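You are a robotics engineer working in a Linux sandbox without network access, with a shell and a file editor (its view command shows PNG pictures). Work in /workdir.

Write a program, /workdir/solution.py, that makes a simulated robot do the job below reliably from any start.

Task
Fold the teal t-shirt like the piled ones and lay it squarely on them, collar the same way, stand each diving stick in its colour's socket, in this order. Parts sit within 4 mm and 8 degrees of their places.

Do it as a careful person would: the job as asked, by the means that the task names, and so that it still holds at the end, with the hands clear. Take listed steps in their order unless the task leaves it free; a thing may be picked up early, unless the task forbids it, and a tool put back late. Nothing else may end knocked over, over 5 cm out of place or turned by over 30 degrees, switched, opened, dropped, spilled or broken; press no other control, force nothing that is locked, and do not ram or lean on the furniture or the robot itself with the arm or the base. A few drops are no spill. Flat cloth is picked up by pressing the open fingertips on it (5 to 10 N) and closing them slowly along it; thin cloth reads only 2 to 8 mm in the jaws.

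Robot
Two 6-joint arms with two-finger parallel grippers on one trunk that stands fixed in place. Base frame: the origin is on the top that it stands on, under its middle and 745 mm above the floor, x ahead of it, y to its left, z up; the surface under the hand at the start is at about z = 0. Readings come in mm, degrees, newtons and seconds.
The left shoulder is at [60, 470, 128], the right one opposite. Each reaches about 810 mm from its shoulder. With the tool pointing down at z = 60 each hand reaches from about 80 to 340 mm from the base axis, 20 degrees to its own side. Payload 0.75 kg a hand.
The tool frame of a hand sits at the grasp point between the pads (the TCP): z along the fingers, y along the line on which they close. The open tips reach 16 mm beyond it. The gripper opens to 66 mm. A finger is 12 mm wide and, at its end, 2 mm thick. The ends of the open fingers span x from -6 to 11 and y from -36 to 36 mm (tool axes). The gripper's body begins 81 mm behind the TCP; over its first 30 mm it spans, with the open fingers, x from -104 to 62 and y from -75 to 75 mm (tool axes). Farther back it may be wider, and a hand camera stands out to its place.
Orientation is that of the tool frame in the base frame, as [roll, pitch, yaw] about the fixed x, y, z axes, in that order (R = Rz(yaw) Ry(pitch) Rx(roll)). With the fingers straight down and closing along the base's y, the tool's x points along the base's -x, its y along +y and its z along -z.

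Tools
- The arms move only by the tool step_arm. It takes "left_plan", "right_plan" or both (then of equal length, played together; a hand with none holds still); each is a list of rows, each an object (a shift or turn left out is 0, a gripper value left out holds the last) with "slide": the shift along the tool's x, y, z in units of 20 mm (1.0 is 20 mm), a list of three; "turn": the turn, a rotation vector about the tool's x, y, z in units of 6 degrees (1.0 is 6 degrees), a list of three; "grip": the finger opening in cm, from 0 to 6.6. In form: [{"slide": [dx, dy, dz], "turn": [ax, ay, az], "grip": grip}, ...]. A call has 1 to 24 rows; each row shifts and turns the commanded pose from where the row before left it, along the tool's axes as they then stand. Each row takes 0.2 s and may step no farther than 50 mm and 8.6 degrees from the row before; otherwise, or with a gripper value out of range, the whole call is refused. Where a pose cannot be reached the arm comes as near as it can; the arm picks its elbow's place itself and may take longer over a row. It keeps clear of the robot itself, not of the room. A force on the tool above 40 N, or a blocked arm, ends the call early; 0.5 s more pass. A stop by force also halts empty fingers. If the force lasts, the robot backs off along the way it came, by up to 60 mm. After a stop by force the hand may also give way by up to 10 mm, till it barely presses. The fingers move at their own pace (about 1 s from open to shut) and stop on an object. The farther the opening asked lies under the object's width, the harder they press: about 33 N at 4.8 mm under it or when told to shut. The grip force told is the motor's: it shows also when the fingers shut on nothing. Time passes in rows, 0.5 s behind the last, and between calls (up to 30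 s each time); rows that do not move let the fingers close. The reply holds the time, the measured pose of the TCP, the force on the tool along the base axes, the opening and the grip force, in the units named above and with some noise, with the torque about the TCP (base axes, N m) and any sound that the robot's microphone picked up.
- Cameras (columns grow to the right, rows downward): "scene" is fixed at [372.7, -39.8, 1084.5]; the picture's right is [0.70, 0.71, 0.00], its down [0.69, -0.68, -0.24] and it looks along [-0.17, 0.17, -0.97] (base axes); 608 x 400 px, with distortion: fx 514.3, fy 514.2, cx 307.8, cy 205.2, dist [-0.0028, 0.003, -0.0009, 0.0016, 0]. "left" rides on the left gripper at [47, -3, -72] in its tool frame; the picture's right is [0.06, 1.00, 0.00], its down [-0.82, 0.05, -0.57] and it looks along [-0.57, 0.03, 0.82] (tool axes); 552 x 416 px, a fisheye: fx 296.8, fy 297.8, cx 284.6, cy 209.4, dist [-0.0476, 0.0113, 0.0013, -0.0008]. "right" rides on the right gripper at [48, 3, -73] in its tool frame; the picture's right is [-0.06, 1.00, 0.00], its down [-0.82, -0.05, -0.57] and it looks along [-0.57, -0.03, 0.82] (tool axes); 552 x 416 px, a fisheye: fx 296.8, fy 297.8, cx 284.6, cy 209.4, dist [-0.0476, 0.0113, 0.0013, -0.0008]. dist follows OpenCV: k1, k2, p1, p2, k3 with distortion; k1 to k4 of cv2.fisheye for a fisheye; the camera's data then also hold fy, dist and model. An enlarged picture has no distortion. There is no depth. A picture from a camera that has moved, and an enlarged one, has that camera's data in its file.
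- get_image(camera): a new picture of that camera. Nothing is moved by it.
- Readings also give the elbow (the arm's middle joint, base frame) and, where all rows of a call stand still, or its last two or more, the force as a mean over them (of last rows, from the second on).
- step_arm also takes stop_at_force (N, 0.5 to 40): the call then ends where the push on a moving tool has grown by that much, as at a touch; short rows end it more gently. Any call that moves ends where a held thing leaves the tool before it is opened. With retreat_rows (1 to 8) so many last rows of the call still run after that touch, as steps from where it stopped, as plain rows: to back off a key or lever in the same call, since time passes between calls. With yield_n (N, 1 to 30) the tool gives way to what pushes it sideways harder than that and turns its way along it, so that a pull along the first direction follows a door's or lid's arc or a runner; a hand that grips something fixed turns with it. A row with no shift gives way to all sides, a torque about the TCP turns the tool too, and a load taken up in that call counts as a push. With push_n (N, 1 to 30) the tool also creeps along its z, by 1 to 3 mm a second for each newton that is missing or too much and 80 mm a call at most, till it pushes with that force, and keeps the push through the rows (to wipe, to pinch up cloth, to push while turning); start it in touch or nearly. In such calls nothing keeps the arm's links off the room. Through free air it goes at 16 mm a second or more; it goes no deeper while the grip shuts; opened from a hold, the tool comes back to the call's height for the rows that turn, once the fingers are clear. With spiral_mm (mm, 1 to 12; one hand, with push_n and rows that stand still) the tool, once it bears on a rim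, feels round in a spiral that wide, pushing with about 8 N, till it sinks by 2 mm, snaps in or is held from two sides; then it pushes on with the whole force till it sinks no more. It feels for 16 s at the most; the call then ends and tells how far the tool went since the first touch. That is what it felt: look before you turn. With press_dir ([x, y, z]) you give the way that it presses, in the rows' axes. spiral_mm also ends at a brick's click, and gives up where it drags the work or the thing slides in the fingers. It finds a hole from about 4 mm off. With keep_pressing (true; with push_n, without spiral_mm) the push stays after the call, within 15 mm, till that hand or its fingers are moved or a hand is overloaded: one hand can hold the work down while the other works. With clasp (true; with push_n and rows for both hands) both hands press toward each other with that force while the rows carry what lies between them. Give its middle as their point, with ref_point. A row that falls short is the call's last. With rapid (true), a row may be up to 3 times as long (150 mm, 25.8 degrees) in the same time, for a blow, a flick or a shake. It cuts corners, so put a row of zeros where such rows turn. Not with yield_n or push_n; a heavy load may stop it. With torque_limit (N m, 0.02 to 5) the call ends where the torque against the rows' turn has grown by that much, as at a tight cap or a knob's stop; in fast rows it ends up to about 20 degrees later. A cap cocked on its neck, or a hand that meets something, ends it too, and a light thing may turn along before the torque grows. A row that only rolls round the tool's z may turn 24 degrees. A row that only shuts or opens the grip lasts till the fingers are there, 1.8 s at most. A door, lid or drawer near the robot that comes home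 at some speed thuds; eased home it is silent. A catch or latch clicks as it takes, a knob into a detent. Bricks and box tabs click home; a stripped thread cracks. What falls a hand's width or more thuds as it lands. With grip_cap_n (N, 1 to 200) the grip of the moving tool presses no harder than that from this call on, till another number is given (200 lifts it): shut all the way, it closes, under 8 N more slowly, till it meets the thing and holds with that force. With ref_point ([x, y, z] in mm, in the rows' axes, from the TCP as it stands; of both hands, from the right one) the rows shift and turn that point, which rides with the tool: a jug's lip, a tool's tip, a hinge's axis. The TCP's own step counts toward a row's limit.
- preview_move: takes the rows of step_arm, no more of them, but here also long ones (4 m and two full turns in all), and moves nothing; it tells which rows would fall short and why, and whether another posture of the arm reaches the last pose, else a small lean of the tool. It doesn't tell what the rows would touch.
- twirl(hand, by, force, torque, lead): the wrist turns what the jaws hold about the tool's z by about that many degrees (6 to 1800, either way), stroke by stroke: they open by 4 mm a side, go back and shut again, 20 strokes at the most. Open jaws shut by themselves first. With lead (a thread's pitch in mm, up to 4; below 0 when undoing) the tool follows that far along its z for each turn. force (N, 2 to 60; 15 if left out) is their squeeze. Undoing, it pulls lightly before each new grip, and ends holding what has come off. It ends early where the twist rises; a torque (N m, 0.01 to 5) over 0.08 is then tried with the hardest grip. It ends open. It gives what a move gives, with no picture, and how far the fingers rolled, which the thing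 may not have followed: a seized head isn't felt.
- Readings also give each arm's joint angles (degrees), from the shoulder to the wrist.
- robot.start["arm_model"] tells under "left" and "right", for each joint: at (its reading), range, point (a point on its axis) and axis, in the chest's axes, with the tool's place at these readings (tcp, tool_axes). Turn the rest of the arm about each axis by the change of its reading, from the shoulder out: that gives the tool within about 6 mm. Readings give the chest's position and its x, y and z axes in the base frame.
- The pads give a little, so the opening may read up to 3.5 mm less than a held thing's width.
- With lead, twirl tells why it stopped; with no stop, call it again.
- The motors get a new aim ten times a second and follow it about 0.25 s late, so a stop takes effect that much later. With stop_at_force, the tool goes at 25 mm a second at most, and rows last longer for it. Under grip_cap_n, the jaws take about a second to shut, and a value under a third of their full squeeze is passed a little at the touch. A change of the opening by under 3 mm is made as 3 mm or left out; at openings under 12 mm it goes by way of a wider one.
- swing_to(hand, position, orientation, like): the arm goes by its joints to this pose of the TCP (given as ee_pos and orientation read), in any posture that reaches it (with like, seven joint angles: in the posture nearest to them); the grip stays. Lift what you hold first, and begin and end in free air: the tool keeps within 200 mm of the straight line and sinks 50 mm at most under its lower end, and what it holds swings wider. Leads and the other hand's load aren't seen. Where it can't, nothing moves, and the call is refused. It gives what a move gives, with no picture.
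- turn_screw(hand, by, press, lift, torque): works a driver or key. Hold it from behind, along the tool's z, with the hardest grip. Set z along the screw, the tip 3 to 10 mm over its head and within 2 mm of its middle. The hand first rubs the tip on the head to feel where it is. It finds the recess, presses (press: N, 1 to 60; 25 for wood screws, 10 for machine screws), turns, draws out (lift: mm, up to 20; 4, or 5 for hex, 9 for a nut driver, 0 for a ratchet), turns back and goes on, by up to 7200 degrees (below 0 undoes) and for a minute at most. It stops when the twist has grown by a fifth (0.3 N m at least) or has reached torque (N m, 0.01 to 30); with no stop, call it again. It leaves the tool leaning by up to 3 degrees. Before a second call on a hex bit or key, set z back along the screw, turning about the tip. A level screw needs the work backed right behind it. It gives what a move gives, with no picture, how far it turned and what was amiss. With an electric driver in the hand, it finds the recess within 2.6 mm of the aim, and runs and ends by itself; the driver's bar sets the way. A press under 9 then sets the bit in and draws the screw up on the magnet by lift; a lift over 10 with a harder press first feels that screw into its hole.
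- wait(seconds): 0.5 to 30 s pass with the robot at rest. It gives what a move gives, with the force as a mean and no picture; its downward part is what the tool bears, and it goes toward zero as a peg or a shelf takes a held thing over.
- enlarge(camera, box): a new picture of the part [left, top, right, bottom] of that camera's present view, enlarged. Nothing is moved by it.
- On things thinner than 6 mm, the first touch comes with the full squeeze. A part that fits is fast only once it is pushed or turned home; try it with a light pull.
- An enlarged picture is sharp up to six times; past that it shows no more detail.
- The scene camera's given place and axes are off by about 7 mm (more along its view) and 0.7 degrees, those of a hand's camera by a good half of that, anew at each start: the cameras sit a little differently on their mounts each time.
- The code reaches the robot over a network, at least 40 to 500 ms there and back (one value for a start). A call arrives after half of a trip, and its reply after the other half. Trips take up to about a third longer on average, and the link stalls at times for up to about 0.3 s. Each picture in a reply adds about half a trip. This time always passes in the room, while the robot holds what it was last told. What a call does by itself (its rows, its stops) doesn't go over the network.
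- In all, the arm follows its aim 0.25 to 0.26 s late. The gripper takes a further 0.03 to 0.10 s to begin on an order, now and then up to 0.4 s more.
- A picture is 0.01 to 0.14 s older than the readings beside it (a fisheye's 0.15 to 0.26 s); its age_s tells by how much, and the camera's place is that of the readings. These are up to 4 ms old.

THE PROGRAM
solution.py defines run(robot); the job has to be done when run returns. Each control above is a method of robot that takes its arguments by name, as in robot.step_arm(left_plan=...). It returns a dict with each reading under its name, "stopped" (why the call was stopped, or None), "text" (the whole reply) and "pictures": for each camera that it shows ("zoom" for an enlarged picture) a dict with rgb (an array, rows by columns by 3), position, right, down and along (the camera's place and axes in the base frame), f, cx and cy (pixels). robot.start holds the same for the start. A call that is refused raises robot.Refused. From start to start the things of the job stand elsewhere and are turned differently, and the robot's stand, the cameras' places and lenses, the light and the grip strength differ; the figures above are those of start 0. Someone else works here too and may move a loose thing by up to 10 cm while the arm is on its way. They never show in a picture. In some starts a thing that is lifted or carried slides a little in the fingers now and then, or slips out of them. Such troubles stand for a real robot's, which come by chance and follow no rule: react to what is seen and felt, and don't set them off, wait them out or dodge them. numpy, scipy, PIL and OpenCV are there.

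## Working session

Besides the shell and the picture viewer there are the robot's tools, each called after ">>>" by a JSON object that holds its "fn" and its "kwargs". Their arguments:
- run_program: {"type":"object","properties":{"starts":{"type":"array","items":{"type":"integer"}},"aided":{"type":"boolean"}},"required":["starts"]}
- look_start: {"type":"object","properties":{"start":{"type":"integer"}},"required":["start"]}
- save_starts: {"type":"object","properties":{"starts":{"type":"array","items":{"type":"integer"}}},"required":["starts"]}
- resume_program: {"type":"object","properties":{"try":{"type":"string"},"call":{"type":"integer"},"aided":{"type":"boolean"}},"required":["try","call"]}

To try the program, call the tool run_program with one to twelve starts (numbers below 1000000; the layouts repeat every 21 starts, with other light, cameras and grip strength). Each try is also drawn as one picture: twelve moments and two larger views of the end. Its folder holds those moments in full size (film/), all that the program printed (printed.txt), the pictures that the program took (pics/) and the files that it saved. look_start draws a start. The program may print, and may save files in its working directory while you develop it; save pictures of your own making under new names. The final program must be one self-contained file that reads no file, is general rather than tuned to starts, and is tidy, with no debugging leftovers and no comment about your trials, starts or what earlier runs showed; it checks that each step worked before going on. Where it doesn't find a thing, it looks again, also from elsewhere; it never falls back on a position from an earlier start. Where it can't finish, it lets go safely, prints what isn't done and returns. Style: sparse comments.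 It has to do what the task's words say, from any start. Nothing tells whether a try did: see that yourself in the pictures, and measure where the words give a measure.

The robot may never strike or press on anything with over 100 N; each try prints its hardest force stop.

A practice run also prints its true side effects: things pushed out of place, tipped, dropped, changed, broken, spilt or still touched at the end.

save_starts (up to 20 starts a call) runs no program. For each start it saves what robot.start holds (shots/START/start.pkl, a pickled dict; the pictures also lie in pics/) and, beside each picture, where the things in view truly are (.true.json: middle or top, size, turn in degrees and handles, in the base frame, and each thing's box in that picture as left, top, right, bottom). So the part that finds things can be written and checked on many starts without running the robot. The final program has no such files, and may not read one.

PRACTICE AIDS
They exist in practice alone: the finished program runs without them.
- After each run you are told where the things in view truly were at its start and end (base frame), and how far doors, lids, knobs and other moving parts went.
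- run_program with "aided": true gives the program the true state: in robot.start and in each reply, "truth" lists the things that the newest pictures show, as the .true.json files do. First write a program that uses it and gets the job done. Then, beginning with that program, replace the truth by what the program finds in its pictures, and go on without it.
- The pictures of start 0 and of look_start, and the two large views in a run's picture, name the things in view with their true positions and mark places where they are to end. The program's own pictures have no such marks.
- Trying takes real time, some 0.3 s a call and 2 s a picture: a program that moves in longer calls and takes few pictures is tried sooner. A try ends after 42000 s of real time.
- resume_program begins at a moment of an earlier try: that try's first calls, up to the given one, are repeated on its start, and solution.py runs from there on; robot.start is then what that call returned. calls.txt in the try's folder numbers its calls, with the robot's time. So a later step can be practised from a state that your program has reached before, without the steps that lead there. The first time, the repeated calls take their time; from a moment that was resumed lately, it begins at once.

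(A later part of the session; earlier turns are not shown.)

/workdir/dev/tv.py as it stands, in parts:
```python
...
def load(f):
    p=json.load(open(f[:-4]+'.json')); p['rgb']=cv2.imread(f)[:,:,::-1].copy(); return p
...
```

```bash
cd /workdir; sed -n '200,265p' runs/030_start336/calls.txt | tr '\n' ';'; echo; ls runs/030_start336/pics/*.png | xargs -n1 basename | tr '\n' ' '; cat > /tmp/mont.py <<'E'
import sys, cv2, numpy as np
out, cols, scale = sys.argv[1], int(sys.argv[2]), float(sys.argv[3])
ims=[]
for f in sys.argv[4:]:
    im=cv2.imread(f); im=cv2.resize(im,(int(552*scale),int(416*scale)),interpolation=cv2.INTER_AREA)
    cv2.putText(im,f.split('start')[-1].replace('/pics/',' '),(4,14),0,0.45,(0,255,255),1); ims.append(im)
while len(ims)%cols: ims.append(ims[0]*0)
cv2.imwrite(out,np.vstack([np.hstack(ims[i:i+cols]) for i in range(0,len(ims),cols)]))
E
python /tmp/mont.py /tmp/m1.png 5 0.6 $(ls runs/030_start336/pics/*_left.png | awk -F/ '{n=substr($4,1,3)+0; if (n>=275 && n<=379) print}')
```

```text
200 383.0 s get_image;201 384.5 s step_arm;202 388.1 s step_arm;203 388.3 s get_image;204 391.1 s step_arm;205 391.3 s get_image;206 395.1 s step_arm;207 396.0 s step_arm;208 397.0 s step_arm;209 399.1 s step_arm;210 400.4 s step_arm;211 402.1 s step_arm;212 407.5 s step_arm;213 408.4 s step_arm;214 408.6 s get_image;215 410.2 s step_arm;216 411.1 s step_arm;217 413.4 s step_arm;218 415.7 s step_arm;219 418.1 s step_arm;220 419.2 s step_arm;221 420.5 s step_arm;222 423.2 s step_arm;223 423.5 s get_image;224 427.9 s step_arm;225 429.0 s step_arm;226 429.9 s step_arm;227 430.1 s get_image;228 432.3 s step_arm;229 433.6 s step_arm;230 435.2 s step_arm;231 440.5 s step_arm;232 440.8 s get_image;233 441.9 s step_arm;234 442.1 s get_image;235 443.6 s step_arm;236 444.6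 s step_arm;237 445.5 s step_arm;238 446.5 s step_arm;239 448.8 s step_arm;240 451.1 s step_arm;241 453.5 s step_arm;242 454.6 s step_arm;243 455.9 s step_arm;244 458.4 s step_arm;245 458.7 s get_image;246 463.1 s step_arm;247 464.1 s step_arm;248 465.0 s step_arm;249 465.2 s get_image;250 467.5 s step_arm;251 468.8 s step_arm;252 470.4 s step_arm;253 475.7 s step_arm;254 476.6 s step_arm;255 477.6 s step_arm;256 477.8 s get_image;257 479.1 s step_arm;258 480.0 s step_arm;259 482.4 s step_arm;260 484.7 s step_arm;261 487.0 s step_arm;262 488.1 s step_arm;263 489.4 s step_arm;264 493.0 s step_arm;265 493.2 s get_image;
000_left.png 000_right.png 000_scene.png 003_left.png 006_left.png 008_left.png 011_left.png 013_left.png 016_left.png 018_left.png 021_left.png 023_left.png 028_right.png 031_right.png 033_right.png 036_right.png 038_right.png 041_right.png 045_left.png 048_left.png 050_left.png 054_right.png 056_right.png 059_right.png 069_right.png 072_right.png 074_right.png 077_left.png 091_right.png 093_right.png 095_right.png 098_right.png 100_left.png 117_right.png 120_right.png 122_right.png 124_right.png 126_right.png 136_right.png 145_right.png 147_right.png 149_right.png 157_right.png 166_right.png 169_right.png 171_right.png 173_left.png 186_right.png 189_left.png 191_left.png 195_right.png 197_left.png 211_right.png 215_left.png 217_left.png 219_left.png 224_left.png 228_left.png 231_left.png 233_left.png 236_left.png 240_left.png 242_left.png 251_left.png 261_left.png 265_left.png 271_left.png 273_left.png 285_left.png 289_left.png 296_left.png 306_left.png 310_left.png 318_left.png 327_left.png 330_left.png 337_left.png 339_left.png 353_left.png 357_left.png 363_left.png 375_left.png 377_left.png 379_left.png 381_left.png 383_left.png 385_left.png 387_left.png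 389_left.png 391_left.png 393_left.png 396_left.png 398_left.png 400_left.png 402_left.png 404_left.png 406_left.png 408_left.png 410_left.png 412_left.png 414_left.png 416_left.png 418_left.png 420_left.png 423_left.png 425_left.png 427_left.png 
```

View /tmp/m1.png

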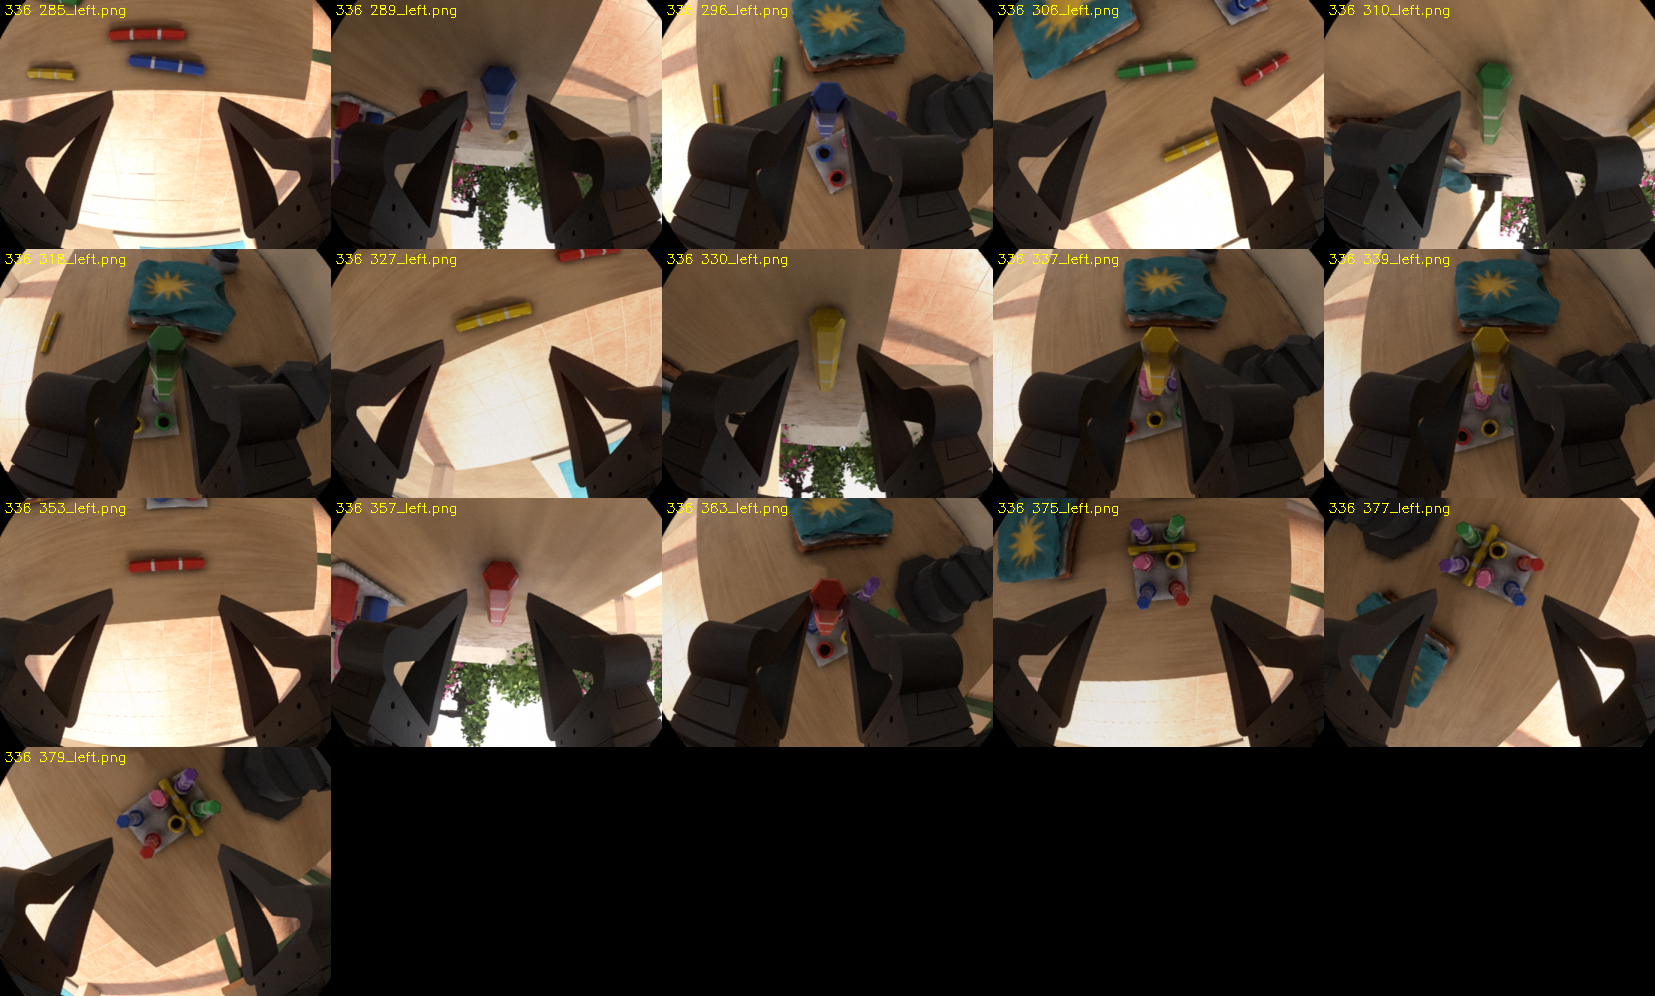

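```bash
cd /workdir; python - <<'E'
import cv2, numpy as np, glob, json
ims=[]
for s in [336,338,340,342,345,346,348,349,351,352,353,356]:
    f=sorted(glob.glob(f'runs/030_start{s}/film/*.png'))[-1]
    im=cv2.imread(f)
    hsv=cv2.cvtColor(im,cv2.COLOR_BGR2HSV)
    m=((abs(hsv[...,0].astype(int)-92)<12)&(hsv[...,1]>90)&(hsv[...,2]<200)).astype(np.uint8)
    n,l,st,c=cv2.connectedComponentsWithStats(m); k=1+st[1:,4].argmax(); x,y=c[k].astype(int)
    r=95; p=cv2.copyMakeBorder(im,r,r,r,r,0)[y:y+2*r,x:x+2*r]
    p=cv2.resize(p,(400,400),interpolation=cv2.INTER_CUBIC); cv2.putText(p,str(s),(4,20),0,0.7,(0,255,255),2); ims.append(p)
cv2.imwrite('/tmp/m2.png',np.vstack([np.hstack(ims[i:i+4]) for i in range(0,12,4)]))
E
```

```text
(no output)
```

View /tmp/m2.png

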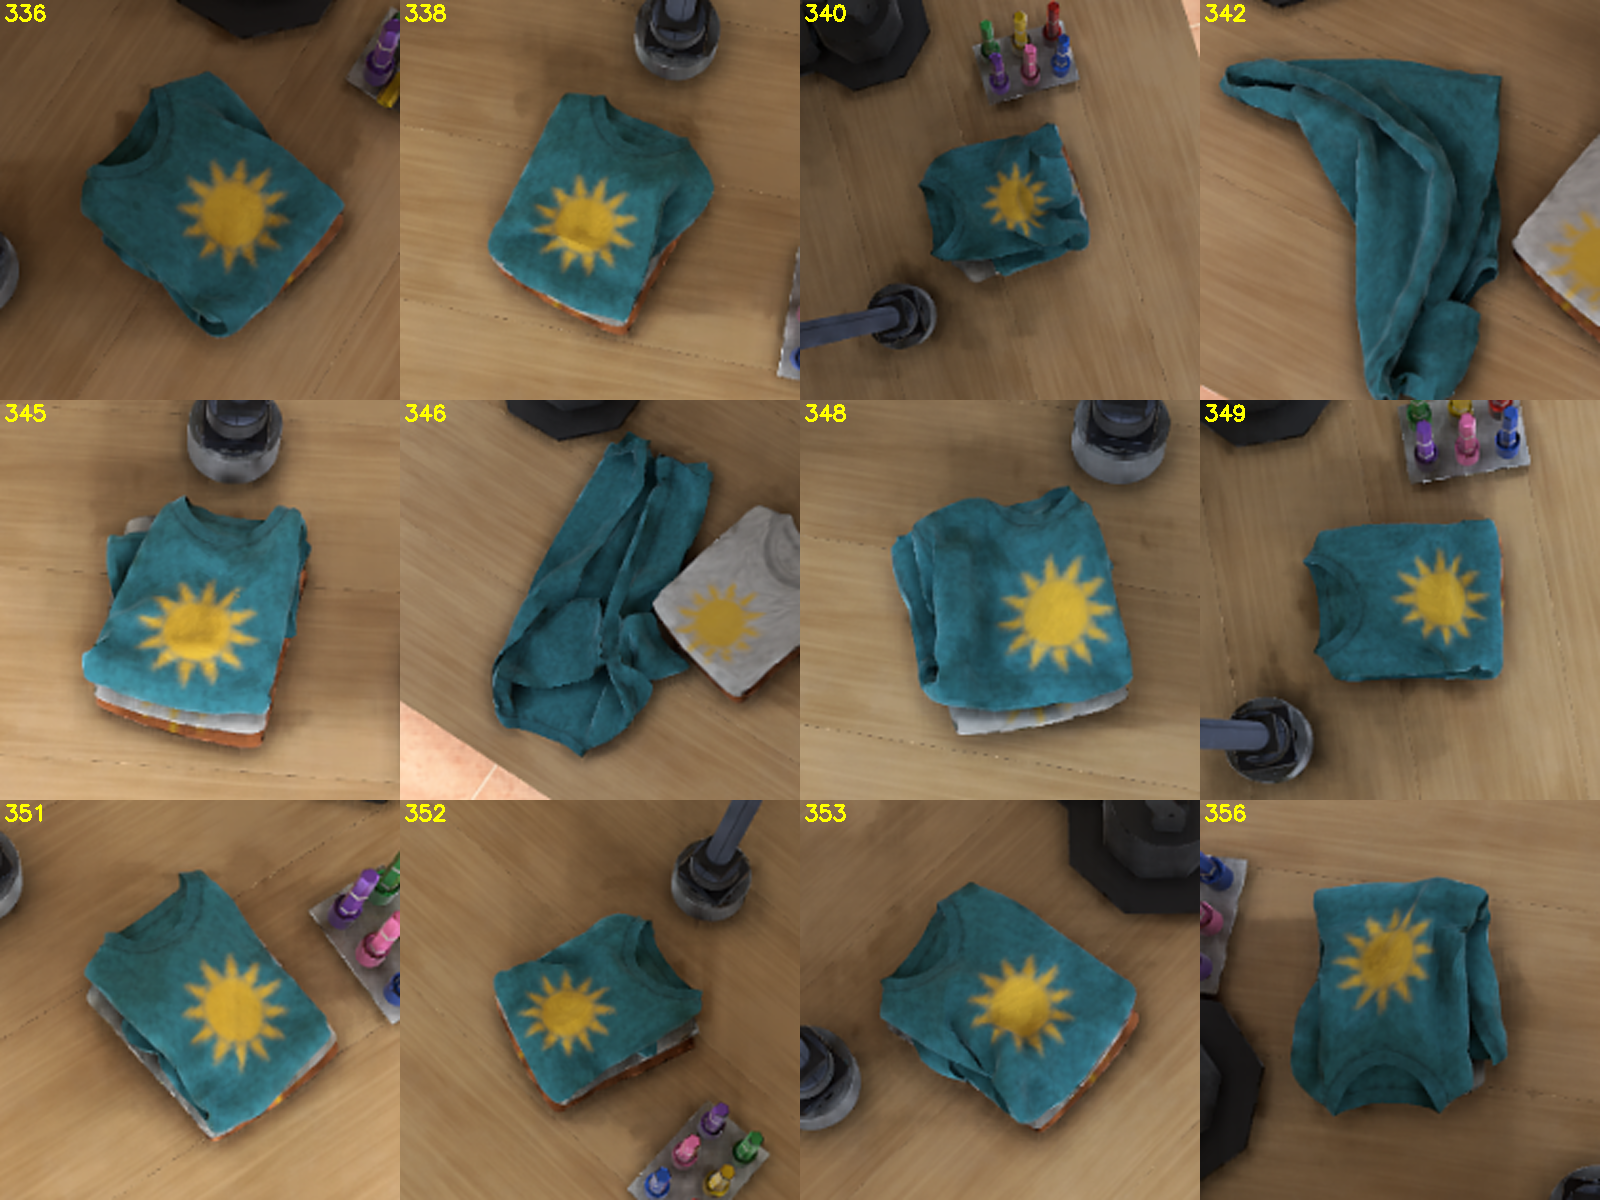

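View /workdir/runs/030_start346/film.png

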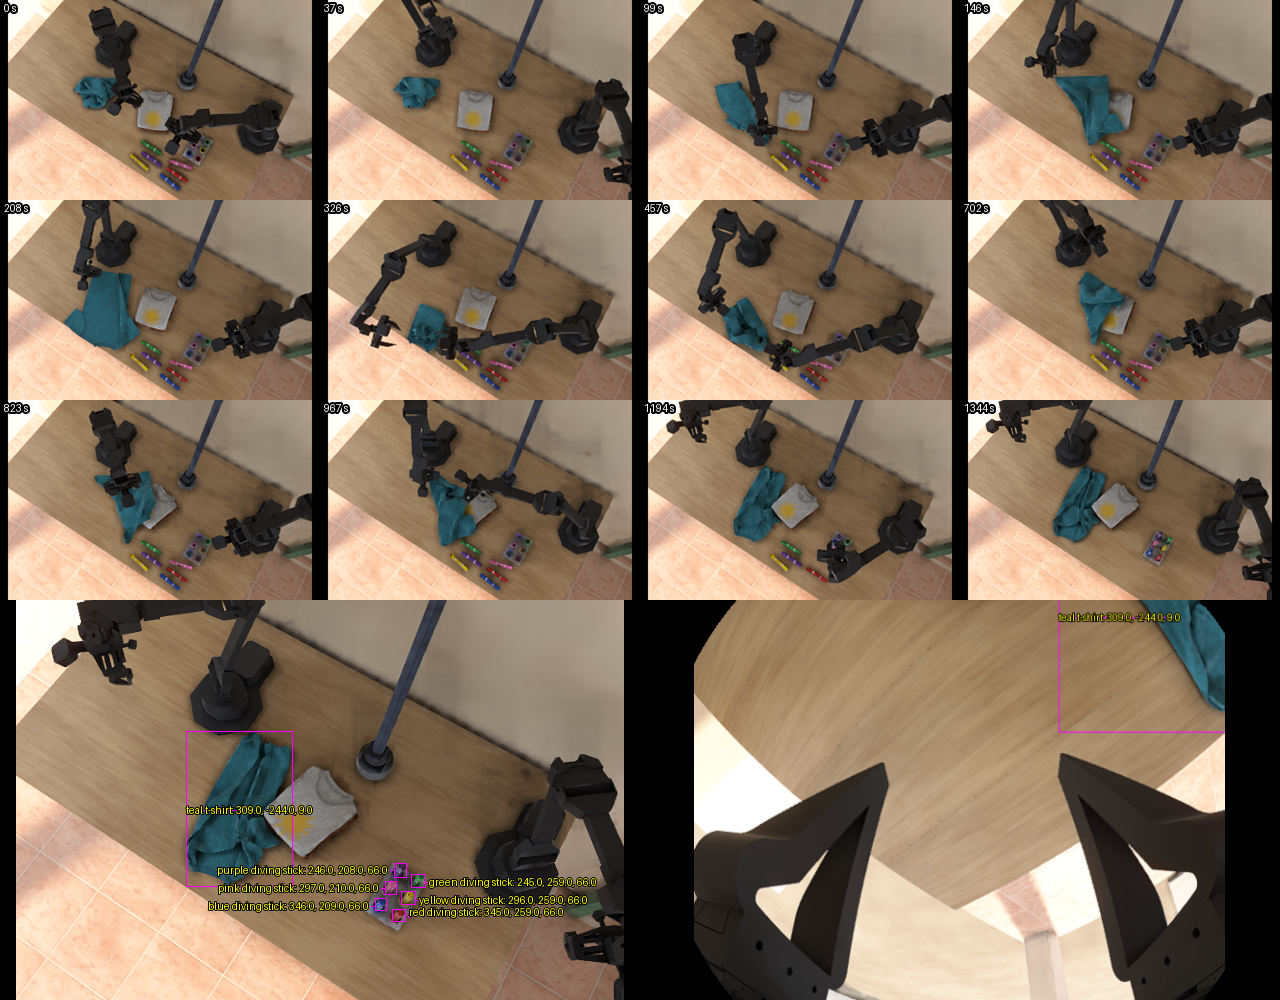

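```bash
cd /workdir/dev; grep -v '#D$' src/e_shirt.py | sed -n '1,224p'
```

```text
# ---------------------------------------------------------------- folding the shirt

HALF_WIDTH, DIAGONAL, FLAT_AREA, SMOOTH_AREA = 150.0, 405.0, 112000.0, 125000.0
SLEEVE_FOLD, SLEEVE_AT, SLEEVE_BACK, HEM_FOLD, HEM_AT, CREASE = 79.0, 266.0, -24.0, 72.0, 22.0, 208.0
THIN_PINCH, HEM_PINCH, THICK_PINCH, FOLD_GRIP = 26.0, 34.0, 50.0, 58.0
FOLD_CORNER, HEM_ON_SLANT = (215, 70), (124, 251)
ASIDE = vec(250, 330, 280), aim(-40, 90), 66


def roomiest(margins, xs, ys, angles):
    """The frame whose smallest margins are widest."""
    frames = (Frame((x, y), angle) for x, y, angle in itertools.product(xs, ys, angles))
    return min(frames, key=lambda frame: np.exp(-np.hstack(margins(frame)) / 15).sum())  #F


def both(frame, s, w, z):
    """Places for the left and the right hand; s, w and z are each one number or one for each hand."""
    return [at(frame.place(*p[:2]), p[2]) for p in np.broadcast(s, w, z)]


class ShirtJob:
    """Spreads the shirt on its front, folds its sides and its lower half, and turns it over onto the pile."""

    def __init__(self, rig, marks):
        self.rig, self.left, self.right = rig, rig.arms["left"], rig.arms["right"]
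        self.deadline = rig.started + TIME_ALLOWED
        rig.move(right=park(rig, "right"))
        self.pile = find_pile(rig)
        self.sticks = vec([p[:2] + (0, d) for p in marks.values() for d in (-60, 0, 60)])
        self.look([(330, -430), (330, -200)])
        self.edge = table_edge(self.shirt.views)
        self.lane = roomiest(self.lane_margins, range(90, 240, 10), range(-440, -100, 10), range(0, 31, 3))
        self.bed = roomiest(self.bed_margins, range(360, 480, 10), range(-180, -40, 10), range(70, 91, 5))
        self.slant = roomiest(self.slant_margins, range(200, 440, 15), range(-560, -300, 15), range(40, 81, 5))
        self.hands = Hands(rig, self.pile, self.lane.place(270, 40), self.edge)
        self.lead, self.hem_near, self.draws, self.sleeves = None, None, 0, vec(0, 0)

    def spare_reach(self, points):
        """How much farther the left hand could pinch; beside the pile it has to stay steep to clear it."""
        ways = vec(points).reshape(-1, 2) - self.left.shoulder[:2]
        distances = norm(ways, axis=1)
        camera = self.left.shoulder[:2] + ways * (1 - 112 / distances)[:, None]
        return np.where(off_pile(self.pile, camera) < 20, 708, 746) - distances

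    def spare_for_two(self, body):
        """How much reach the left hand has left when it helps to fold the hem up to the shoulders."""
        return self.spare_reach(body.place(16, 58))[0], 768 - self.left.distance(body.place(385, 58))

    def in_reach(self, places, reach):
        """Places for both hands, shifted as far as the left one needs."""
        way = self.left.shoulder - places[0]
        return places + at(unit(way[:2]), 0) * max(norm(way[:2]) - np.sqrt(reach ** 2 - way[2] ** 2), 0)

    def lane_margins(self, lane):
        """The lane is where the shirt is folded: it starts in the middle of the hem and runs toward the collar."""
        corners = self.pile.places([(s, w) for s in (0, PILE_LENGTH) for w in (-PILE_WIDTH / 2, PILE_WIDTH / 2)])
        return (self.spare_reach(lane.places([(18, 139), FOLD_CORNER])) + (0, 30), vec(self.spare_for_two(lane)) + 12,
                (norm(lane.places([(5, -140), (5, -100), (5, -60)]) - self.right.shoulder[:2], axis=1).min() - 150) * 2,
                self.edge + vec(5, 30) - lane.places([(410, -60), (320, -230)])[:, 0],
                lane.local(corners)[:, 1].min() - HALF_WIDTH + 5,
                lane.local(self.sticks)[:, 1].min() - HALF_WIDTH,
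                off_pile(self.pile, lane.places([(230, 195), (320, 230)])).min() / 2 + 45,
                660 - self.right.distance(lane.place(300, 220)),
                lane.place(20, 132)[0] - 85)

    def bed_margins(self, bed):
        """The bed is where the heap is drawn out into a long bundle: it starts at the bundle's head."""
        head, tail = bed.places([(0, 0), (-410, 0)])
        return (self.spare_reach(head) + 10, off_pile(self.pile, head) - 20, norm(self.sticks - head, axis=1).min() - 25,
                self.edge - 130 - tail[0], self.edge - 50 - head[0], 45 - abs(head[0] - 380) / 5, 30 - head[1] / 10,
                bed.angle / 2)

    def slant_margins(self, slant):
        """The slant is where the shirt is laid by its diagonal: from a corner of the hem to a point of the neck."""
        neck, hem, hanging, sleeve, tail = slant.places([(DIAGONAL, 0), HEM_ON_SLANT, (0, 265), (420, 170), (-20, 0)])
        return (self.spare_reach([neck, hem]) - (-5, 15), off_pile(self.pile, [neck, hem]) - (25, 45),
                norm(hanging) - 160, hem[0] - 92, self.right.distance(hanging) - 130, self.edge - 15 - neck[0],
                norm(self.sticks - neck, axis=1).min() - 30, off_pile(self.pile, sleeve) / 4 + 40,
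                55 - abs(slant.angle - 26 - self.lane.angle) / 2, self.right.distance(tail) - 155)

    def look(self, spots=None):
        rig = self.rig
        if norm(rig.pose("left")[0] - ASIDE[0]) > 40:
            rig.move(left=ASIDE)
        spots = self.lane.places([(60, 20), (300, 110), (280, -130)]) if spots is None else spots
        relief = 5 + PILE_TOP * (off_pile(self.pile, DESK.xy) < -6)
        self.shirt = survey(rig, "right", spots, pick_shirt, relief, [(300, 0), (300, -620), (250, 200), (450, -300)])
        if self.shirt is None:
            raise Trouble("the teal t-shirt was not found")
        return self.look_at_pile() if off_pile(self.pile, self.shirt.middle) < 15 else self.shirt

    def look_at_pile(self):
        """Look straight down the pile's corners, where something may hang over."""
        rig, spots = self.rig, self.pile.places([(15, 100), (15, -100), (PILE_LENGTH, -100), (PILE_LENGTH, 100)])
        relief = PILE_TOP + np.interp(self.pile.local(DESK.xy)[..., 0], (0, PILE_LENGTH), (4, 22))
        relief *= np.interp(off_pile(self.pile, DESK.xy), (40, 70), (1, 0.1))
        rig.move(left=ASIDE)
        views = [look_at(rig, "right", at(spot, PILE_TOP), 400) for spot in spots[1:3]]
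        rig.move(right=park(rig, "right"))
        views += [look_at(rig, "left", at(spot, PILE_TOP + 4), 400) for spot in spots]
        self.shirt = survey(rig, "left", [], pick_shirt, relief, views=views) or self.shirt
        rig.move(left=ASIDE)
        return self.shirt

    def corners_toward(self, frame, way):
        """The shirt's left and right corner at its near (-1) or far (1) end."""
        return [self.shirt.farthest(vec(way, side) @ frame.axes) for side in (1, -1)]

    def neck_point(self, collar):
        """The point of the neck from which the shirt comes to lie on its front."""
        self.draws = 0
        return collar.place(0, -NECK_POINT if face_up(self.shirt) else NECK_POINT)

    def draw_out(self):
        """Hang the shirt from a corner and lay it down lengthwise; returns the bundle's head and its tail.

        The tail is the corner that is diagonally opposite the head when the shirt's back is up. The shirt comes
        down trailing on the camera's side of the hand: it turns over if it was pinched the other way round, or if
        the wrist rolls. If the right hand cannot get at the corner, the left one only brings it over.
        """
        hands, shirt, bed = self.hands, self.shirt, self.bed
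        piled, usual = off_pile(self.pile, shirt.middle) < -50, Frame(self.pile.origin, self.pile.angle + 180)
        collar = (find_collar(shirt, 75, 4.2, usual, 70, 35) or usual) if piled else find_collar(shirt, 110, 2.7)
        collar = collar or collar_by_hem(shirt)
        lead, self.lead = self.lead if collar is None else self.neck_point(collar), None
        if lead is not None and self.right.distance(lead) > 135 and (
                collar or any(norm(shirt.outline[i] - lead) < 60 for i, _ in shirt.corners(0.45))):
            gaps = norm(shirt.outline - lead, axis=1)
            peak = shirt.farthest(unit(lead - shirt.middle), gaps < max(45, gaps.min() + 15))
        else:
            peak = find_peak(shirt, self.right)
        out, tail = heading(peak - shirt.middle), bed.place(-410, 0)
        opening, depth = (34, 12) if piled else (55, 19)
        spot = hands.spot(shirt, peak, depth)
        hand = "right" if hands.gets_at("right", spot, out + 90) or not hands.gets_at("left", spot, out + 90) else "left"
        options = [hands.attitudes(hand, [spot + UP * 6], [out + flip]) for flip in (0, 180)]
        turn_over = lead is not None and face_up(shirt)
        flipped = options[1][0] - options[0][0] < (40 if turn_over else -8)
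        frame = options[int(flipped)][1][0]
        hands.pinch(shirt, {hand: (peak, out + 90)}, {hand: frame}, opening, depth, 2.2)
        if hand == "left":
            hands.carry({"left": [(at(peak, 220), frame)]})
            self.lead = hands.lay_at_refuge("left", 490)
            hands.release(["left"], 45)
            self.look([self.lead, hands.refuge + (0, -80)])
            return None
        toward, roll = self.right.toward(tail), 0
        if lead is not None and flipped != turn_over:
            roll = np.copysign(155, self.rig.joints("right")[[3, 5]].sum())
        hands.carry({"right": [(at(peak, 200), frame), (at(tail, 500), aim(toward, 10, roll))]}, rest=2)
        hands.carry({"right": [(at(tail, 430), aim(toward, 20, roll)),
                               (at(bed.place(-80, 0), 90), aim(bed.angle - 55, 55, roll)),
                               (at(bed.origin, 30), aim(bed.angle - 45, 65, roll))]}, stride=40)
        hands.release(["right"], 45)
        self.draws, self.lead = self.draws + 1, bed.place(20, 0)
        shirt = self.look(bed.places([(-100, 0), (-310, 0)]))
        head = shirt.farthest(bearing(bed.angle))
        return head, shirt.farthest(bearing(heading(shirt.middle - head) + (8 if piled else 36)))

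    def lay_by_diagonal(self, head, tail):
        """Hang the shirt between a point of its neck and a corner of its hem; laid down sideways, it shows the hem."""
        shirt = self.shirt
        ends = vec([self.hands.spot(shirt, p, 14) for p in (head, tail)])
        span, across = min(norm(ends[0] - ends[1]) - 6, DIAGONAL + 10), heading(head - tail) + 90
        start = max(DIAGONAL - 20 - span, 0)
        spanned = lambda w, z: both(self.slant, (start + span, start), w, z)
        self.hands.transport(shirt, {"left": (head, across), "right": (tail, across)},
                             [[ends + UP * 130, spanned(200, 330), spanned(265, 330)],
                              [spanned(265, 280), spanned(0, 25)]], 38, 14, 40)
        # Should the hem not show, the same end gets a second chance; after that the ends take turns.
        self.lead = self.slant.place(start + (span + 15 if self.draws == 1 else -15), 0)
        self.hem_near = Frame(self.slant.place(start - 15, 0), self.slant.angle - 21), 66
        self.look(self.slant.places([(100, 130), (320, 90)]))

    def lay_by_hem(self, hem):
        """Hang the shirt from the corners of its hem and lay it down in the lane."""
        depth = THIN_PINCH / 2 - 2
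        half, spot = norm(hem[0] - hem[1]) / 2, self.hands.spot(self.shirt, hem[0], depth)
        half = np.clip(half - depth, min(half + 5, 128), 139)
        if (self.spare_reach(hem[0])[0] < -15 or norm(spot[:2] - hem[0]) > 32
                or not self.hands.gets_at("left", spot, heading(hem[0] - hem[1]) - 90)):
            hem = self.fetch(hem)
        along = heading(hem[0] - hem[1]) - 90
        start = vec([at(self.shirt.inset(p, depth) + bearing(along) * 25, 100) for p in hem])
        spanned = lambda s, z: self.in_reach(both(self.lane, s, (half, -half), z), 792)
        lifting = [spanned(s, z) for s, z in ((200, 300), (320, 430), (430, 445), (500, 430))]
        laying = [spanned(s, z) for s, z in ((500, 290), (420, 230), (80, 50), (18, 22))]
        self.hands.transport(self.shirt, {"left": (hem[0], along), "right": (hem[1], along)},
                             [[start] + lifting, laying], THIN_PINCH, depth, 40)
        self.lead, self.hem_near = None, (Frame(self.lane.place(0, -HALF_WIDTH), self.lane.angle), 110)
        self.look()

    def fetch(self, hem):
        """The right hand takes the hem's left corner to the left hand, if need be onto the pile; returns the hem."""
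        shirt, places = self.shirt, DESK.xy[::4, ::4].reshape(-1, 2)
        handy = (self.spare_reach(places) > 30) & (places[:, 0] > 125) & (np.abs(off_pile(self.pile, places) - 8) > 62)
        cost = (norm(places - hem[0], axis=1) + 3 * np.maximum(315 - norm(places - hem[1], axis=1), 0)
                + 2 * np.maximum(shirt.depths[::4, ::4].ravel() + 15, 0) + 1e4 * ~handy)
        to, outward = places[cost.argmin()], unit(unit(hem[0] - hem[1]) + unit(hem[0] - shirt.middle))
        level = PILE_TOP * (off_pile(self.pile, to) < 0)
        way = [at(hem[0], level + 60), at(to - outward * 70, level + 75), at(to, level + 20)]
        self.hands.transport(shirt, {"right": (hem[0], heading(outward) + 90)}, [way], 30, 12, 30)
        shirt = self.look([to, shirt.middle, hem[1]])
        corners = shirt.outline[[i for i, _ in shirt.corners(0.45)]]
        gaps = cdist([to + outward * 12, to + unit(hem[1] - to) * min(norm(hem[1] - to), 290)], corners)
        if (gaps.min(1, initial=np.inf) > (45, 140)).any():
            raise Upset("the hem was lost")
        return corners[gaps.argmin(1)]

    def flat_frame(self, hem, skew):
        """The frame of a shirt that lies spread out, with the neck's points at s = LENGTH; else None."""
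        middle, square = (hem[0] + hem[1]) / 2, heading(hem[0] - hem[1]) - 90
        collar = find_collar(self.shirt, 150, 4.6, Frame(middle + bearing(square) * (LENGTH - 10), square), 75, 18)
        if collar is None or self.shirt.area < FLAT_AREA or norm(collar.origin - middle) < LENGTH - 48:
            return None
        axis = heading(collar.origin - middle)
        if (max(abs(wrap(a - axis)) for a in (square, collar.angle)) > skew
                or abs(Frame(middle, axis).local(self.shirt.middle)[1]) > 26):
            return None
        angle = axis + wrap(collar.angle - axis) / 3
        return Frame(collar.origin - bearing(angle) * LENGTH, angle)
```

```bash
cd /workdir; python - <<'E'
import json,glob,os
for f in sorted(glob.glob('runs/030_start346/pics/*.json')):
    d=json.load(open(f))
    print(os.path.basename(f)[:-5], d.get('t'), end='; ')
print(); print(d)
E
awk '$2>560 && $2<980' runs/030_start346/calls.txt | awk '{printf "%s:%s%s ", $1,$2,($4=="get_image"?"i":"")}'; grep -v '#D$' dev/src/d_cloth.py
```

```text
000_left None; 000_right None; 000_scene None; 003_left None; 006_left None; 008_left None; 011_left None; 013_left None; 015_left None; 018_left None; 021_left None; 027_right None; 029_right None; 031_right None; 034_right None; 036_right None; 039_right None; 041_right None; 045_left None; 048_left None; 050_left None; 054_right None; 056_right None; 059_right None; 069_right None; 072_right None; 074_right None; 077_left None; 091_right None; 093_right None; 095_right None; 098_right None; 100_left None; 118_right None; 121_right None; 123_right None; 125_right None; 127_right None; 136_right None; 147_right None; 149_right None; 151_right None; 153_right None; 162_right None; 172_right None; 174_right None; 177_right None; 185_right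 None; 188_right None; 190_right None; 198_right None; 200_right None; 202_right None; 204_left None; 217_right None; 219_right None; 227_right None; 229_right None; 232_left None; 234_left None; 238_right None; 240_left None; 254_right None; 257_right None; 260_left None; 262_left None; 264_left None; 266_left None; 269_right None; 279_right None; 281_right None; 283_right None; 286_left None; 299_right None; 301_right None; 303_right None; 312_right None; 314_right None; 316_right None; 318_left None; 330_right None; 332_right None; 334_right None; 336_right None; 344_right None; 346_right None; 348_right None; 350_right None; 352_left None; 365_right None; 367_right None; 369_right None; 371_right None; 373_right None; 382_right None; 384_right None; 386_right None; 388_left None; 400_right None; 402_right None; 404_right None; 406_right None; 413_right None; 415_right None; 417_right None; 421_right None; 423_right None; 426_left None; 428_left None; 430_left None; 432_left None; 435_right None; 437_left None; 452_right None; 454_right None; 456_right None; 458_right None; 460_right None; 470_right None; 472_right None; 474_right None; 476_left None; 487_right None; 489_right None; 492_right None; 494_right None; 496_left None; 512_right None; 514_right None; 516_right None; 518_right None; 520_right None; 529_right None; 531_right None; 533_right None; 535_left None; 547_right None; 549_right None; 551_right None; 553_right None; 560_right None; 562_right None; 564_right None; 566_right None; 569_left None; 583_right None; 585_right None; 587_right None; 589_right None; 591_right None; 602_right None; 610_right None; 612_right None; 614_right None; 622_right None; 631_right None; 634_right None; 636_right None; 643_right None; 645_right None; 647_right None; 649_right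 None; 651_right None; 653_right None; 655_right None; 657_right None; 659_right None; 661_right None; 663_right None; 665_right None; 667_right None; 669_right None; 671_right None; 673_right None; 676_right None; 680_left None; 684_left None; 690_left None; 692_left None; 703_left None; 706_left None; 712_left None; 720_left None; 724_left None; 731_left None; 740_left None; 744_left None; 751_left None; 762_left None; 765_left None; 772_left None; 783_left None; 786_left None; 792_left None; 804_left None; 
{'position': [291.9, 231.4, 330.4], 'right': [0.678, 0.7349, -0.0149], 'down': [0.692, -0.6312, 0.3502], 'along': [0.248, -0.2477, -0.9366], 'f': 296.8, 'cx': 284.6, 'cy': 209.4, 'fy': 297.8, 'dist': [-0.0476, 0.0113, 0.0013, -0.0008], 'model': 'fisheye', 'age_s': 0.161}
295:562.3 296:564.8 297:566.4 298:567.7 299:570.6 300:570.8i 301:572.6 302:572.8i 303:574.9 304:575.1i 305:579.9 306:580.1i 307:583.2 308:583.4i 309:584.7 310:587.9 311:590.5 312:591.3 313:593.4 314:594.8 315:596.2 316:597.7 317:599.0 318:601.8 319:605.7 320:605.9i 321:607.9 322:608.1i 323:610.1 324:610.3i 325:612.9 326:613.1i 327:619.0 328:619.2i 329:620.5 330:623.0 331:628.3 332:632.2 333:634.6 334:636.3 335:638.3 336:638.5i 337:640.3 338:640.5i 339:644.2 340:644.4i 341:647.6 342:647.9i 343:649.2 344:651.7 345:654.2 346:658.8 347:662.1 348:663.0 349:665.2 350:666.7 351:669.5 352:671.4 353:671.6i 354:673.4 355:673.6i 356:675.5 357:675.7i 358:679.7 359:679.9i 360:681.2 361:683.7 362:687.0 363:688.6 364:689.9 365:693.5 366:693.7i 367:695.5 368:695.7i 369:698.1 370:698.3i 371:699.4 372:702.1 373:702.3i 374:704.1 375:704.3i 376:707.3 377:709.4 378:709.6i 379:711.3 380:711.5i 381:713.5 382:713.7i 383:715.3 384:715.5i 385:717.6 386:721.2 387:721.4i 388:724.3 389:724.5i 390:725.8 391:728.5 392:729.4 393:731.9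 394:732.9 395:738.5 396:739.8 397:745.5 398:746.4 399:747.5 400:749.1 401:752.2 402:755.9 403:756.1i 404:758.2 405:758.4i 406:760.4 407:760.6i 408:763.1 409:763.4i 410:767.2 411:767.4i 412:768.9 413:771.4 414:777.1 415:778.2 416:782.1 417:784.5 418:786.3 419:788.2 420:788.4i 421:790.2 422:790.4i 423:794.0 424:794.2i 425:797.5 426:797.7i 427:799.1 428:801.9 429:804.4 430:808.7 431:812.0 432:813.0 433:814.7 434:816.2 435:819.2 436:821.1 437:821.3i 438:823.1 439:823.3i 440:825.3 441:825.5i 442:831.2 443:831.5i 444:835.2 445:835.4i 446:836.8 447:839.5 448:840.4 449:842.0 450:844.5 451:845.4 452:851.0 453:853.1 454:858.7 455:859.6 456:861.1 457:862.7 458:866.0 459:869.8 460:870.0i 461:872.0 462:872.2i 463:874.2 464:874.4i 465:877.0 466:877.2i 467:879.9 468:880.1i 469:881.4 470:883.9 471:884.8 472:890.0 473:893.9 474:896.2 475:897.9 476:899.9 477:900.1i 478:901.9 479:902.1i 480:905.6 481:905.8i 482:909.1 483:909.3i 484:910.6 485:913.3 486:915.9 487:920.2 488:923.4 489:924.5 490:926.2 491:928.0 492:930.9 493:932.8 494:933.0i 495:934.9 496:935.1i 497:937.1 498:937.2i 499:941.2 500:941.4i 501:942.8 502:945.4 503:948.5 504:950.2 505:951.5 506:955.1 507:955.3i 508:956.9 509:957.1i 510:959.3 511:959.5i 512:963.3 513:963.6i 514:967.1 515:967.3i 516:968.6 517:971.3 518:972.4 519:974.9 520:976.6 

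# ---------------------------------------------------------------- handling cloth

DIPS = (-10, 5, 20, 30, 38, 44, 50, 56, 59, 62, 66, 70, 80, 90, 100, 110, 125, 140, 155, 170)
LOOSE = vec(list(itertools.product(range(-60, 61, 15), DIPS, range(-80, 81, 20))))
LOOSE_FRAMES = vec([aim(twist, dip) @ spin("x", side) for twist, dip, side in LOOSE])
SQUARE = vec(list(itertools.product((-50, -30, -16, -8, 0, 8, 16, 30, 50), DIPS, range(-60, 61, 10))))
SQUARE_FRAMES = vec([spin("z", twist) @ spin("x", side) @ aim(0, dip) for twist, dip, side in SQUARE])

# How a fold is handled: the fingers lean by scoop at the pinch, so that one of them gets under a thick edge;
# they lean back by trail at the end, and once open they go on by comb to flatten what they held.
Manner = namedtuple("Manner", "scoop trail comb")
TURNING, SCOOPING = Manner(0, 40, 35), Manner(28, 40, 35)


def off_pile(pile, points):
    s, w = np.moveaxis(pile.local(points), -1, 0)
    return np.maximum(np.abs(s - PILE_LENGTH / 2) - PILE_LENGTH / 2, np.abs(w) - PILE_WIDTH / 2)


class Hands:
    """Pinches cloth, carries it and lets it go. Places are those of the fingertips.

    A grip is a point of the cloth's edge and the direction along which the fingers are to close.
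    """

    def __init__(self, rig, pile, refuge, table_end):
        self.rig, self.pile, self.refuge, self.table_end, self.alarms = rig, pile, refuge, table_end, 0

    def spot(self, shirt, edge, depth):
        """Where to pinch: that far inside the edge, clear of the pile's side and of the table's end."""
        depth = min(depth, shirt.depths.max())
        places, deeper = DESK.xy[shirt.depths >= depth], shirt.depths[shirt.depths >= depth] - depth
        cost = (norm(places - edge, axis=1) + 1.5 * deeper + 120 * (np.abs(off_pile(self.pile, places) - 4) < 18)
                + 60 * (places[:, 0] > self.table_end - 14))
        p = places[(cost < cost.min() + 3) & (norm(places - places[cost.argmin()], axis=1) < 18)].mean(0)
        return at(p, PILE_TOP * (off_pile(self.pile, p) < 0))

    def attitudes(self, hand, path, azimuths, partner=None, sides=None, first=None):
        """Cost and tool frames of the smoothest clear way along a path that begins with a pinch.

        Given sides (the sideways lean at the pinch and at the end), the fingers keep square to the edge they hold.
        """
        arm, steps, total, before = self.rig.arms[hand], [], None, None
        leans, lattice = (SQUARE, SQUARE_FRAMES) if sides else (LOOSE, LOOSE_FRAMES)
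        scoop, trail = sides or (0, 0)
        for i, tips in enumerate(path):
            frames = spin("z", azimuths[i]) @ lattice
            places = tips - frames[..., 2] * TIP
            q, ok = arm.comfortable(places, frames)
            hull = hull_of(places, frames)
            gaps = [arm.room(places, frames) - 8, (hull[..., 2] - PILE_TOP * (off_pile(self.pile, hull) < 12)).min(1)]
            if partner is not None:
                gaps.append((((tips + partner[i]) / 2 - hull) @ unit(partner[i] - tips)).min(1) * 1.5 + 6)
            side, slack = (scoop, 1 + abs(scoop) / 10) if not i else (trail, 12) if sides and i == len(path) - 1 else (0, 40)
            cost = ((((leans - (0, 90, side)) / (25, 45, slack)) ** 2).sum(1) + 200 * ~ok
                    + 100 * (gaps[0] < 0) + 100 * (gaps[1] < 10) + (np.maximum(22 - vec(gaps), 0) ** 2).sum(0) / 30
                    + np.maximum(42 - q[:, 2], 0) ** 2 / 40 + (np.abs(q[:, 4]) < 18) * (np.abs(q[:, 5]) > 75) * (6 if i else 30))
            if sides:
                cost += np.minimum(leans[:, 0] ** 2 / 9, 25 + np.abs(leans[:, 0]) / 2) / (10 if i else 1)
            if not i:
                above, usable = arm.comfortable(places - frames[..., 2] * 40 + UP * 45, frames)
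                cost += 35 * (np.minimum(np.abs(above), np.abs(q))[:, 4] < 15)
                cost += 30 * ~usable + np.clip(np.abs(above - q)[:, 3:].max(1) - 20, 0, 40) ** 2 / 50
                cost += 0 if first is None else 1e4 * ((frames - first) ** 2).sum((1, 2))
            keep = np.argsort(cost)[:400]
            state = np.c_[q[keep, 3:] / 35, frames[keep].reshape(-1, 9) * 2]
            sums = total[:, None] + cdist(before, state, "sqeuclidean") if i else np.zeros((1, len(keep)))
            steps.append((frames[keep], sums.argmin(0)))
            total, before = sums.min(0) + cost[keep], state
        chosen, k = [], total.argmin()
        for frames, links in reversed(steps):
            chosen.insert(0, frames[k])
            k = links[k]
        return total.min(), chosen

    def gets_at(self, hand, place, closing):
        return min(self.attitudes(hand, [place + UP * 6], [closing + flip])[0] for flip in (90, -90)) < 100

    def spots(self, shirt, grips, depth):
        return vec([self.spot(shirt, edge, depth) for edge, _ in grips.values()])

    def plan(self, grips, spots, legs, manner, held=None):
        """Cost of a transport, and its legs as poses for each hand; the first of them is the pinch."""
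        path, ends = [spots + UP * (6 + 0.4 * manner.scoop if manner else 6)], [0, 1]
        for leg in legs:
            for point in vec(leg).reshape(len(leg), -1, 3):
                path += list(np.linspace(path[-1], point, int(norm(point - path[-1], axis=1).max() / 70) + 2)[1:])
            ends.append(len(path))
        path = vec(path)
        path[1:, :, 2] = np.maximum(path[1:, :, 2], (PILE_TOP + 14) * (off_pile(self.pile, path[1:]) < 25))
        line, poses, total = heading((path[:, 0] - path[:, -1]).T), {}, 0
        for k, (hand, (_, closing)) in enumerate(grips.items()):
            partner = path[:, 1 - k] if len(grips) > 1 else None
            cost, frames = min((self.attitudes(hand, path[:, k], closing + 90 * flip + line - line[0], partner,
                                               manner and (-flip * manner.scoop, flip * manner.trail), held and held[hand])
                                for flip in (1, -1)), key=lambda option: option[0])
            poses[hand], total = [by_tips(p, frame) for p, frame in zip(path[:, k], frames)], total + cost
        return total, [{hand: poses[hand][i:j] for hand in poses} for i, j in zip(ends, ends[1:])]

    def transport(self, shirt, grips, legs, opening, depth, stride, manner=None):
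        """Pinch, follow each leg's waypoints (a place for each hand), and let go.

        The legs may be a function of the pinches' places; they then follow what was really pinched.
        """
        rig, spots = self.rig, self.spots(shirt, grips, depth)
        way = legs(spots) if callable(legs) else legs
        first, *stages = self.plan(grips, spots, way, manner)[1]
        frames = {hand: poses[0][1] for hand, poses in first.items()}
        self.pinch(shirt, grips, frames, opening, depth, 6.7 * (manner is SCOOPING))
        if callable(legs):
            spots[:, :2] = [rig.tips(hand)[:2] for hand in grips]
            way = legs(spots)
            stages = self.plan(grips, spots, way, manner, frames)[1][1:]
        for i, stage in enumerate(stages):
            self.carry({h: [(p + UP * 5 * (i == 0), f) for p, f in poses] for h, poses in stage.items()},
                       stride=stride, rest=3 * (stage is not stages[-1]))
            if manner or stage is stages[-1]:
                rig.settle(6, 1, **{hand: poses[-1] for hand, poses in stage.items()})
        onward = unit(at(vec(way[-1][-1]).reshape(-1, 3)[0] - vec(way[-1][0]).reshape(-1, 3)[0], 0))
        self.release(list(grips), opening * 0.75, onward * manner.comb if manner else 0)

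    def pinch(self, shirt, grips, frames, opening, depth, thickness=0.0):
        rig, seen = self.rig, {}

        def lowered(hand, cloth):
            frame = frames[hand]
            height = 2 + np.abs(frame[2]) @ (9, opening / 2, 0)
            return by_tips(self.spot(cloth, grips[hand][0], depth) + UP * height, frame)

        if not all(rig.arms[hand].reaches(lowered(hand, shirt)) for hand in grips):
            raise Upset("the cloth lies out of reach")
        for hand in sorted(grips, reverse=True):
            p, frame = lowered(hand, shirt)
            rig.move(**{hand: (p - frame[:, 2] * 40 + UP * 45, frame, opening)}, rest=1)
            seen[hand] = revised(shirt, rig.look(hand), shirt.height)
            if seen[hand].depth(grips[hand][0]) > 26 or norm((lowered(hand, seen[hand])[0] - p)[:2]) > 34:
                self.alarms += 1
                if self.alarms < 3:
                    self.withdraw(list(seen))
                    raise Upset("the shirt has been moved")
                seen[hand] = shirt
        empty, self.alarms = list(grips), 0
        for share in (1, 0.9, 0):
            poses = {hand: lowered(hand, seen[hand]) for hand in empty}
            rig.move(**{h: [(p + at(-50 * frame[2, 1] * frame[:, 1], 25), frame, opening), (p, frame)]
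                        for h, (p, frame) in poses.items()})
            if any(norm(rig.pose(h)[0] - p) > 35 for h, (p, _) in poses.items()):
                break
            for hand, (p, _) in poses.items():
                self.close_on(hand, p, opening)
            empty = [hand for hand in empty if not self.holds(hand) or rig.width(hand) < thickness * share]
            if not empty:
                return
            wider = min(14, 60 - opening)
            depth, opening = depth + wider / 2, opening + wider
            rig.grip(empty, opening, 1)
            rig.move(**{hand: (rig.pose(hand)[0] + UP * 30, frames[hand]) for hand in empty})
        self.release(list(grips), opening)
        raise Upset("the fingers did not take the cloth")

    def close_on(self, hand, goal, opening):
        """Press the open fingertips on the cloth and close them along it."""
        rig = self.rig
        here, frame = rig.pose(hand)
        off = at(goal - here, 0)
        rows = [row(frame.T @ off * min(1, 15 / (norm(off) + 1e-9)))] + [row()] * (4 + int(abs(here[2] - goal[2]) / 6))
        sinking = -frame[2] * abs(frame[2, 1]) * opening / 12
        rows += [row(sinking + ((-1) ** i, 0, 0), opening=opening * i / 4) for i in (3, 2, 1, 0)]
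        done = rig.step({hand: rows}, push_n=6, press_dir=(frame.T @ -UP).tolist())
        if not done or rig.last[hand + "_grasp_force"] < (3 if rig.width(hand) < 5.5 else 6.5):
            rig.grip([hand], 0, 1)
        for _ in range(2):
            if rig.last[hand + "_grasp_force"] < 6.5 and 0.9 < rig.width(hand) < 5.5:
                rig.step({hand: [row((1, 0, 0), opening=rig.width(hand)), row((-1, 0, 0), opening=0)]})

    def holds(self, hand):
        return 0.9 < self.rig.width(hand) < 17

    def carry(self, poses, **options):
        done = self.rig.move(**poses, **options)
        if not done or not all(self.holds(hand) for hand in poses):
            self.put_down(list(poses))
            raise Upset("the shirt slipped out of the fingers")

    def put_down(self, hands):
        """Lay what still hangs from a hand on the free part of the table, with the held corner drawn out."""
        rig, holding = self.rig, [hand for hand in hands if self.holds(hand)][-1:]
        self.release([hand for hand in hands if hand not in holding], 40)
        for hand in holding:
            if rig.tips(hand)[2] > 150:
                rig.move(**{h: park(rig, h) for h in hands if h != hand})
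                self.lay_at_refuge(hand, rig.tips(hand)[2] + 60)
            self.release([hand], 40)

    def lay_at_refuge(self, hand, height):
        """Returns the place where the held corner comes to lie."""
        arm, poses = self.rig.arms[hand], []
        toward, distance = arm.toward(self.refuge), arm.distance(self.refuge)
        for ahead, z, dip in ((60, height, 25), (20, 160, 40), (-110, 45, 55)):
            out = min(distance + ahead, np.sqrt(765 ** 2 - (z - arm.shoulder[2]) ** 2))
            poses.append(by_tips(at(arm.shoulder[:2] + bearing(toward) * out, z), aim(toward, dip)))
        self.rig.move(**{hand: poses})
        return self.rig.tips(hand)[:2]

    def release(self, hands, opening, onward=0):
        if hands:
            self.rig.grip(hands, opening, 1)
            self.withdraw(hands, onward)

    def withdraw(self, hands, onward=0):
        away = {}
        for hand in hands:
            p, frame = self.rig.pose(hand)
            if self.rig.arms[hand].room(p + onward, frame) > 0:
                p = p + onward
            back = p - frame[:, 2] * 25 + UP * 25
            away[hand] = [(p, frame), (back, frame), (at(back - frame[:, 2] * 30, max(back[2] + 40, 160)), frame, 66)]
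        self.rig.move(**away, stride=32)
```

```bash
cd /workdir; python /tmp/mont.py /tmp/m1.png 6 0.55 $(ls runs/030_start346/pics/*.png | awk -F/ '{n=substr($4,1,3)+0; if (n>=260 && n<=500) print}' | awk 'NR>0' | grep -E "(260|262|264|266|269|279|283|286|299|303|312|316|318|330|336|344|350|352|365|371|382|386|388|400|404|413|417|428|435|437|452|456|470|474|476|487)_")
```

```text
(no output)
```

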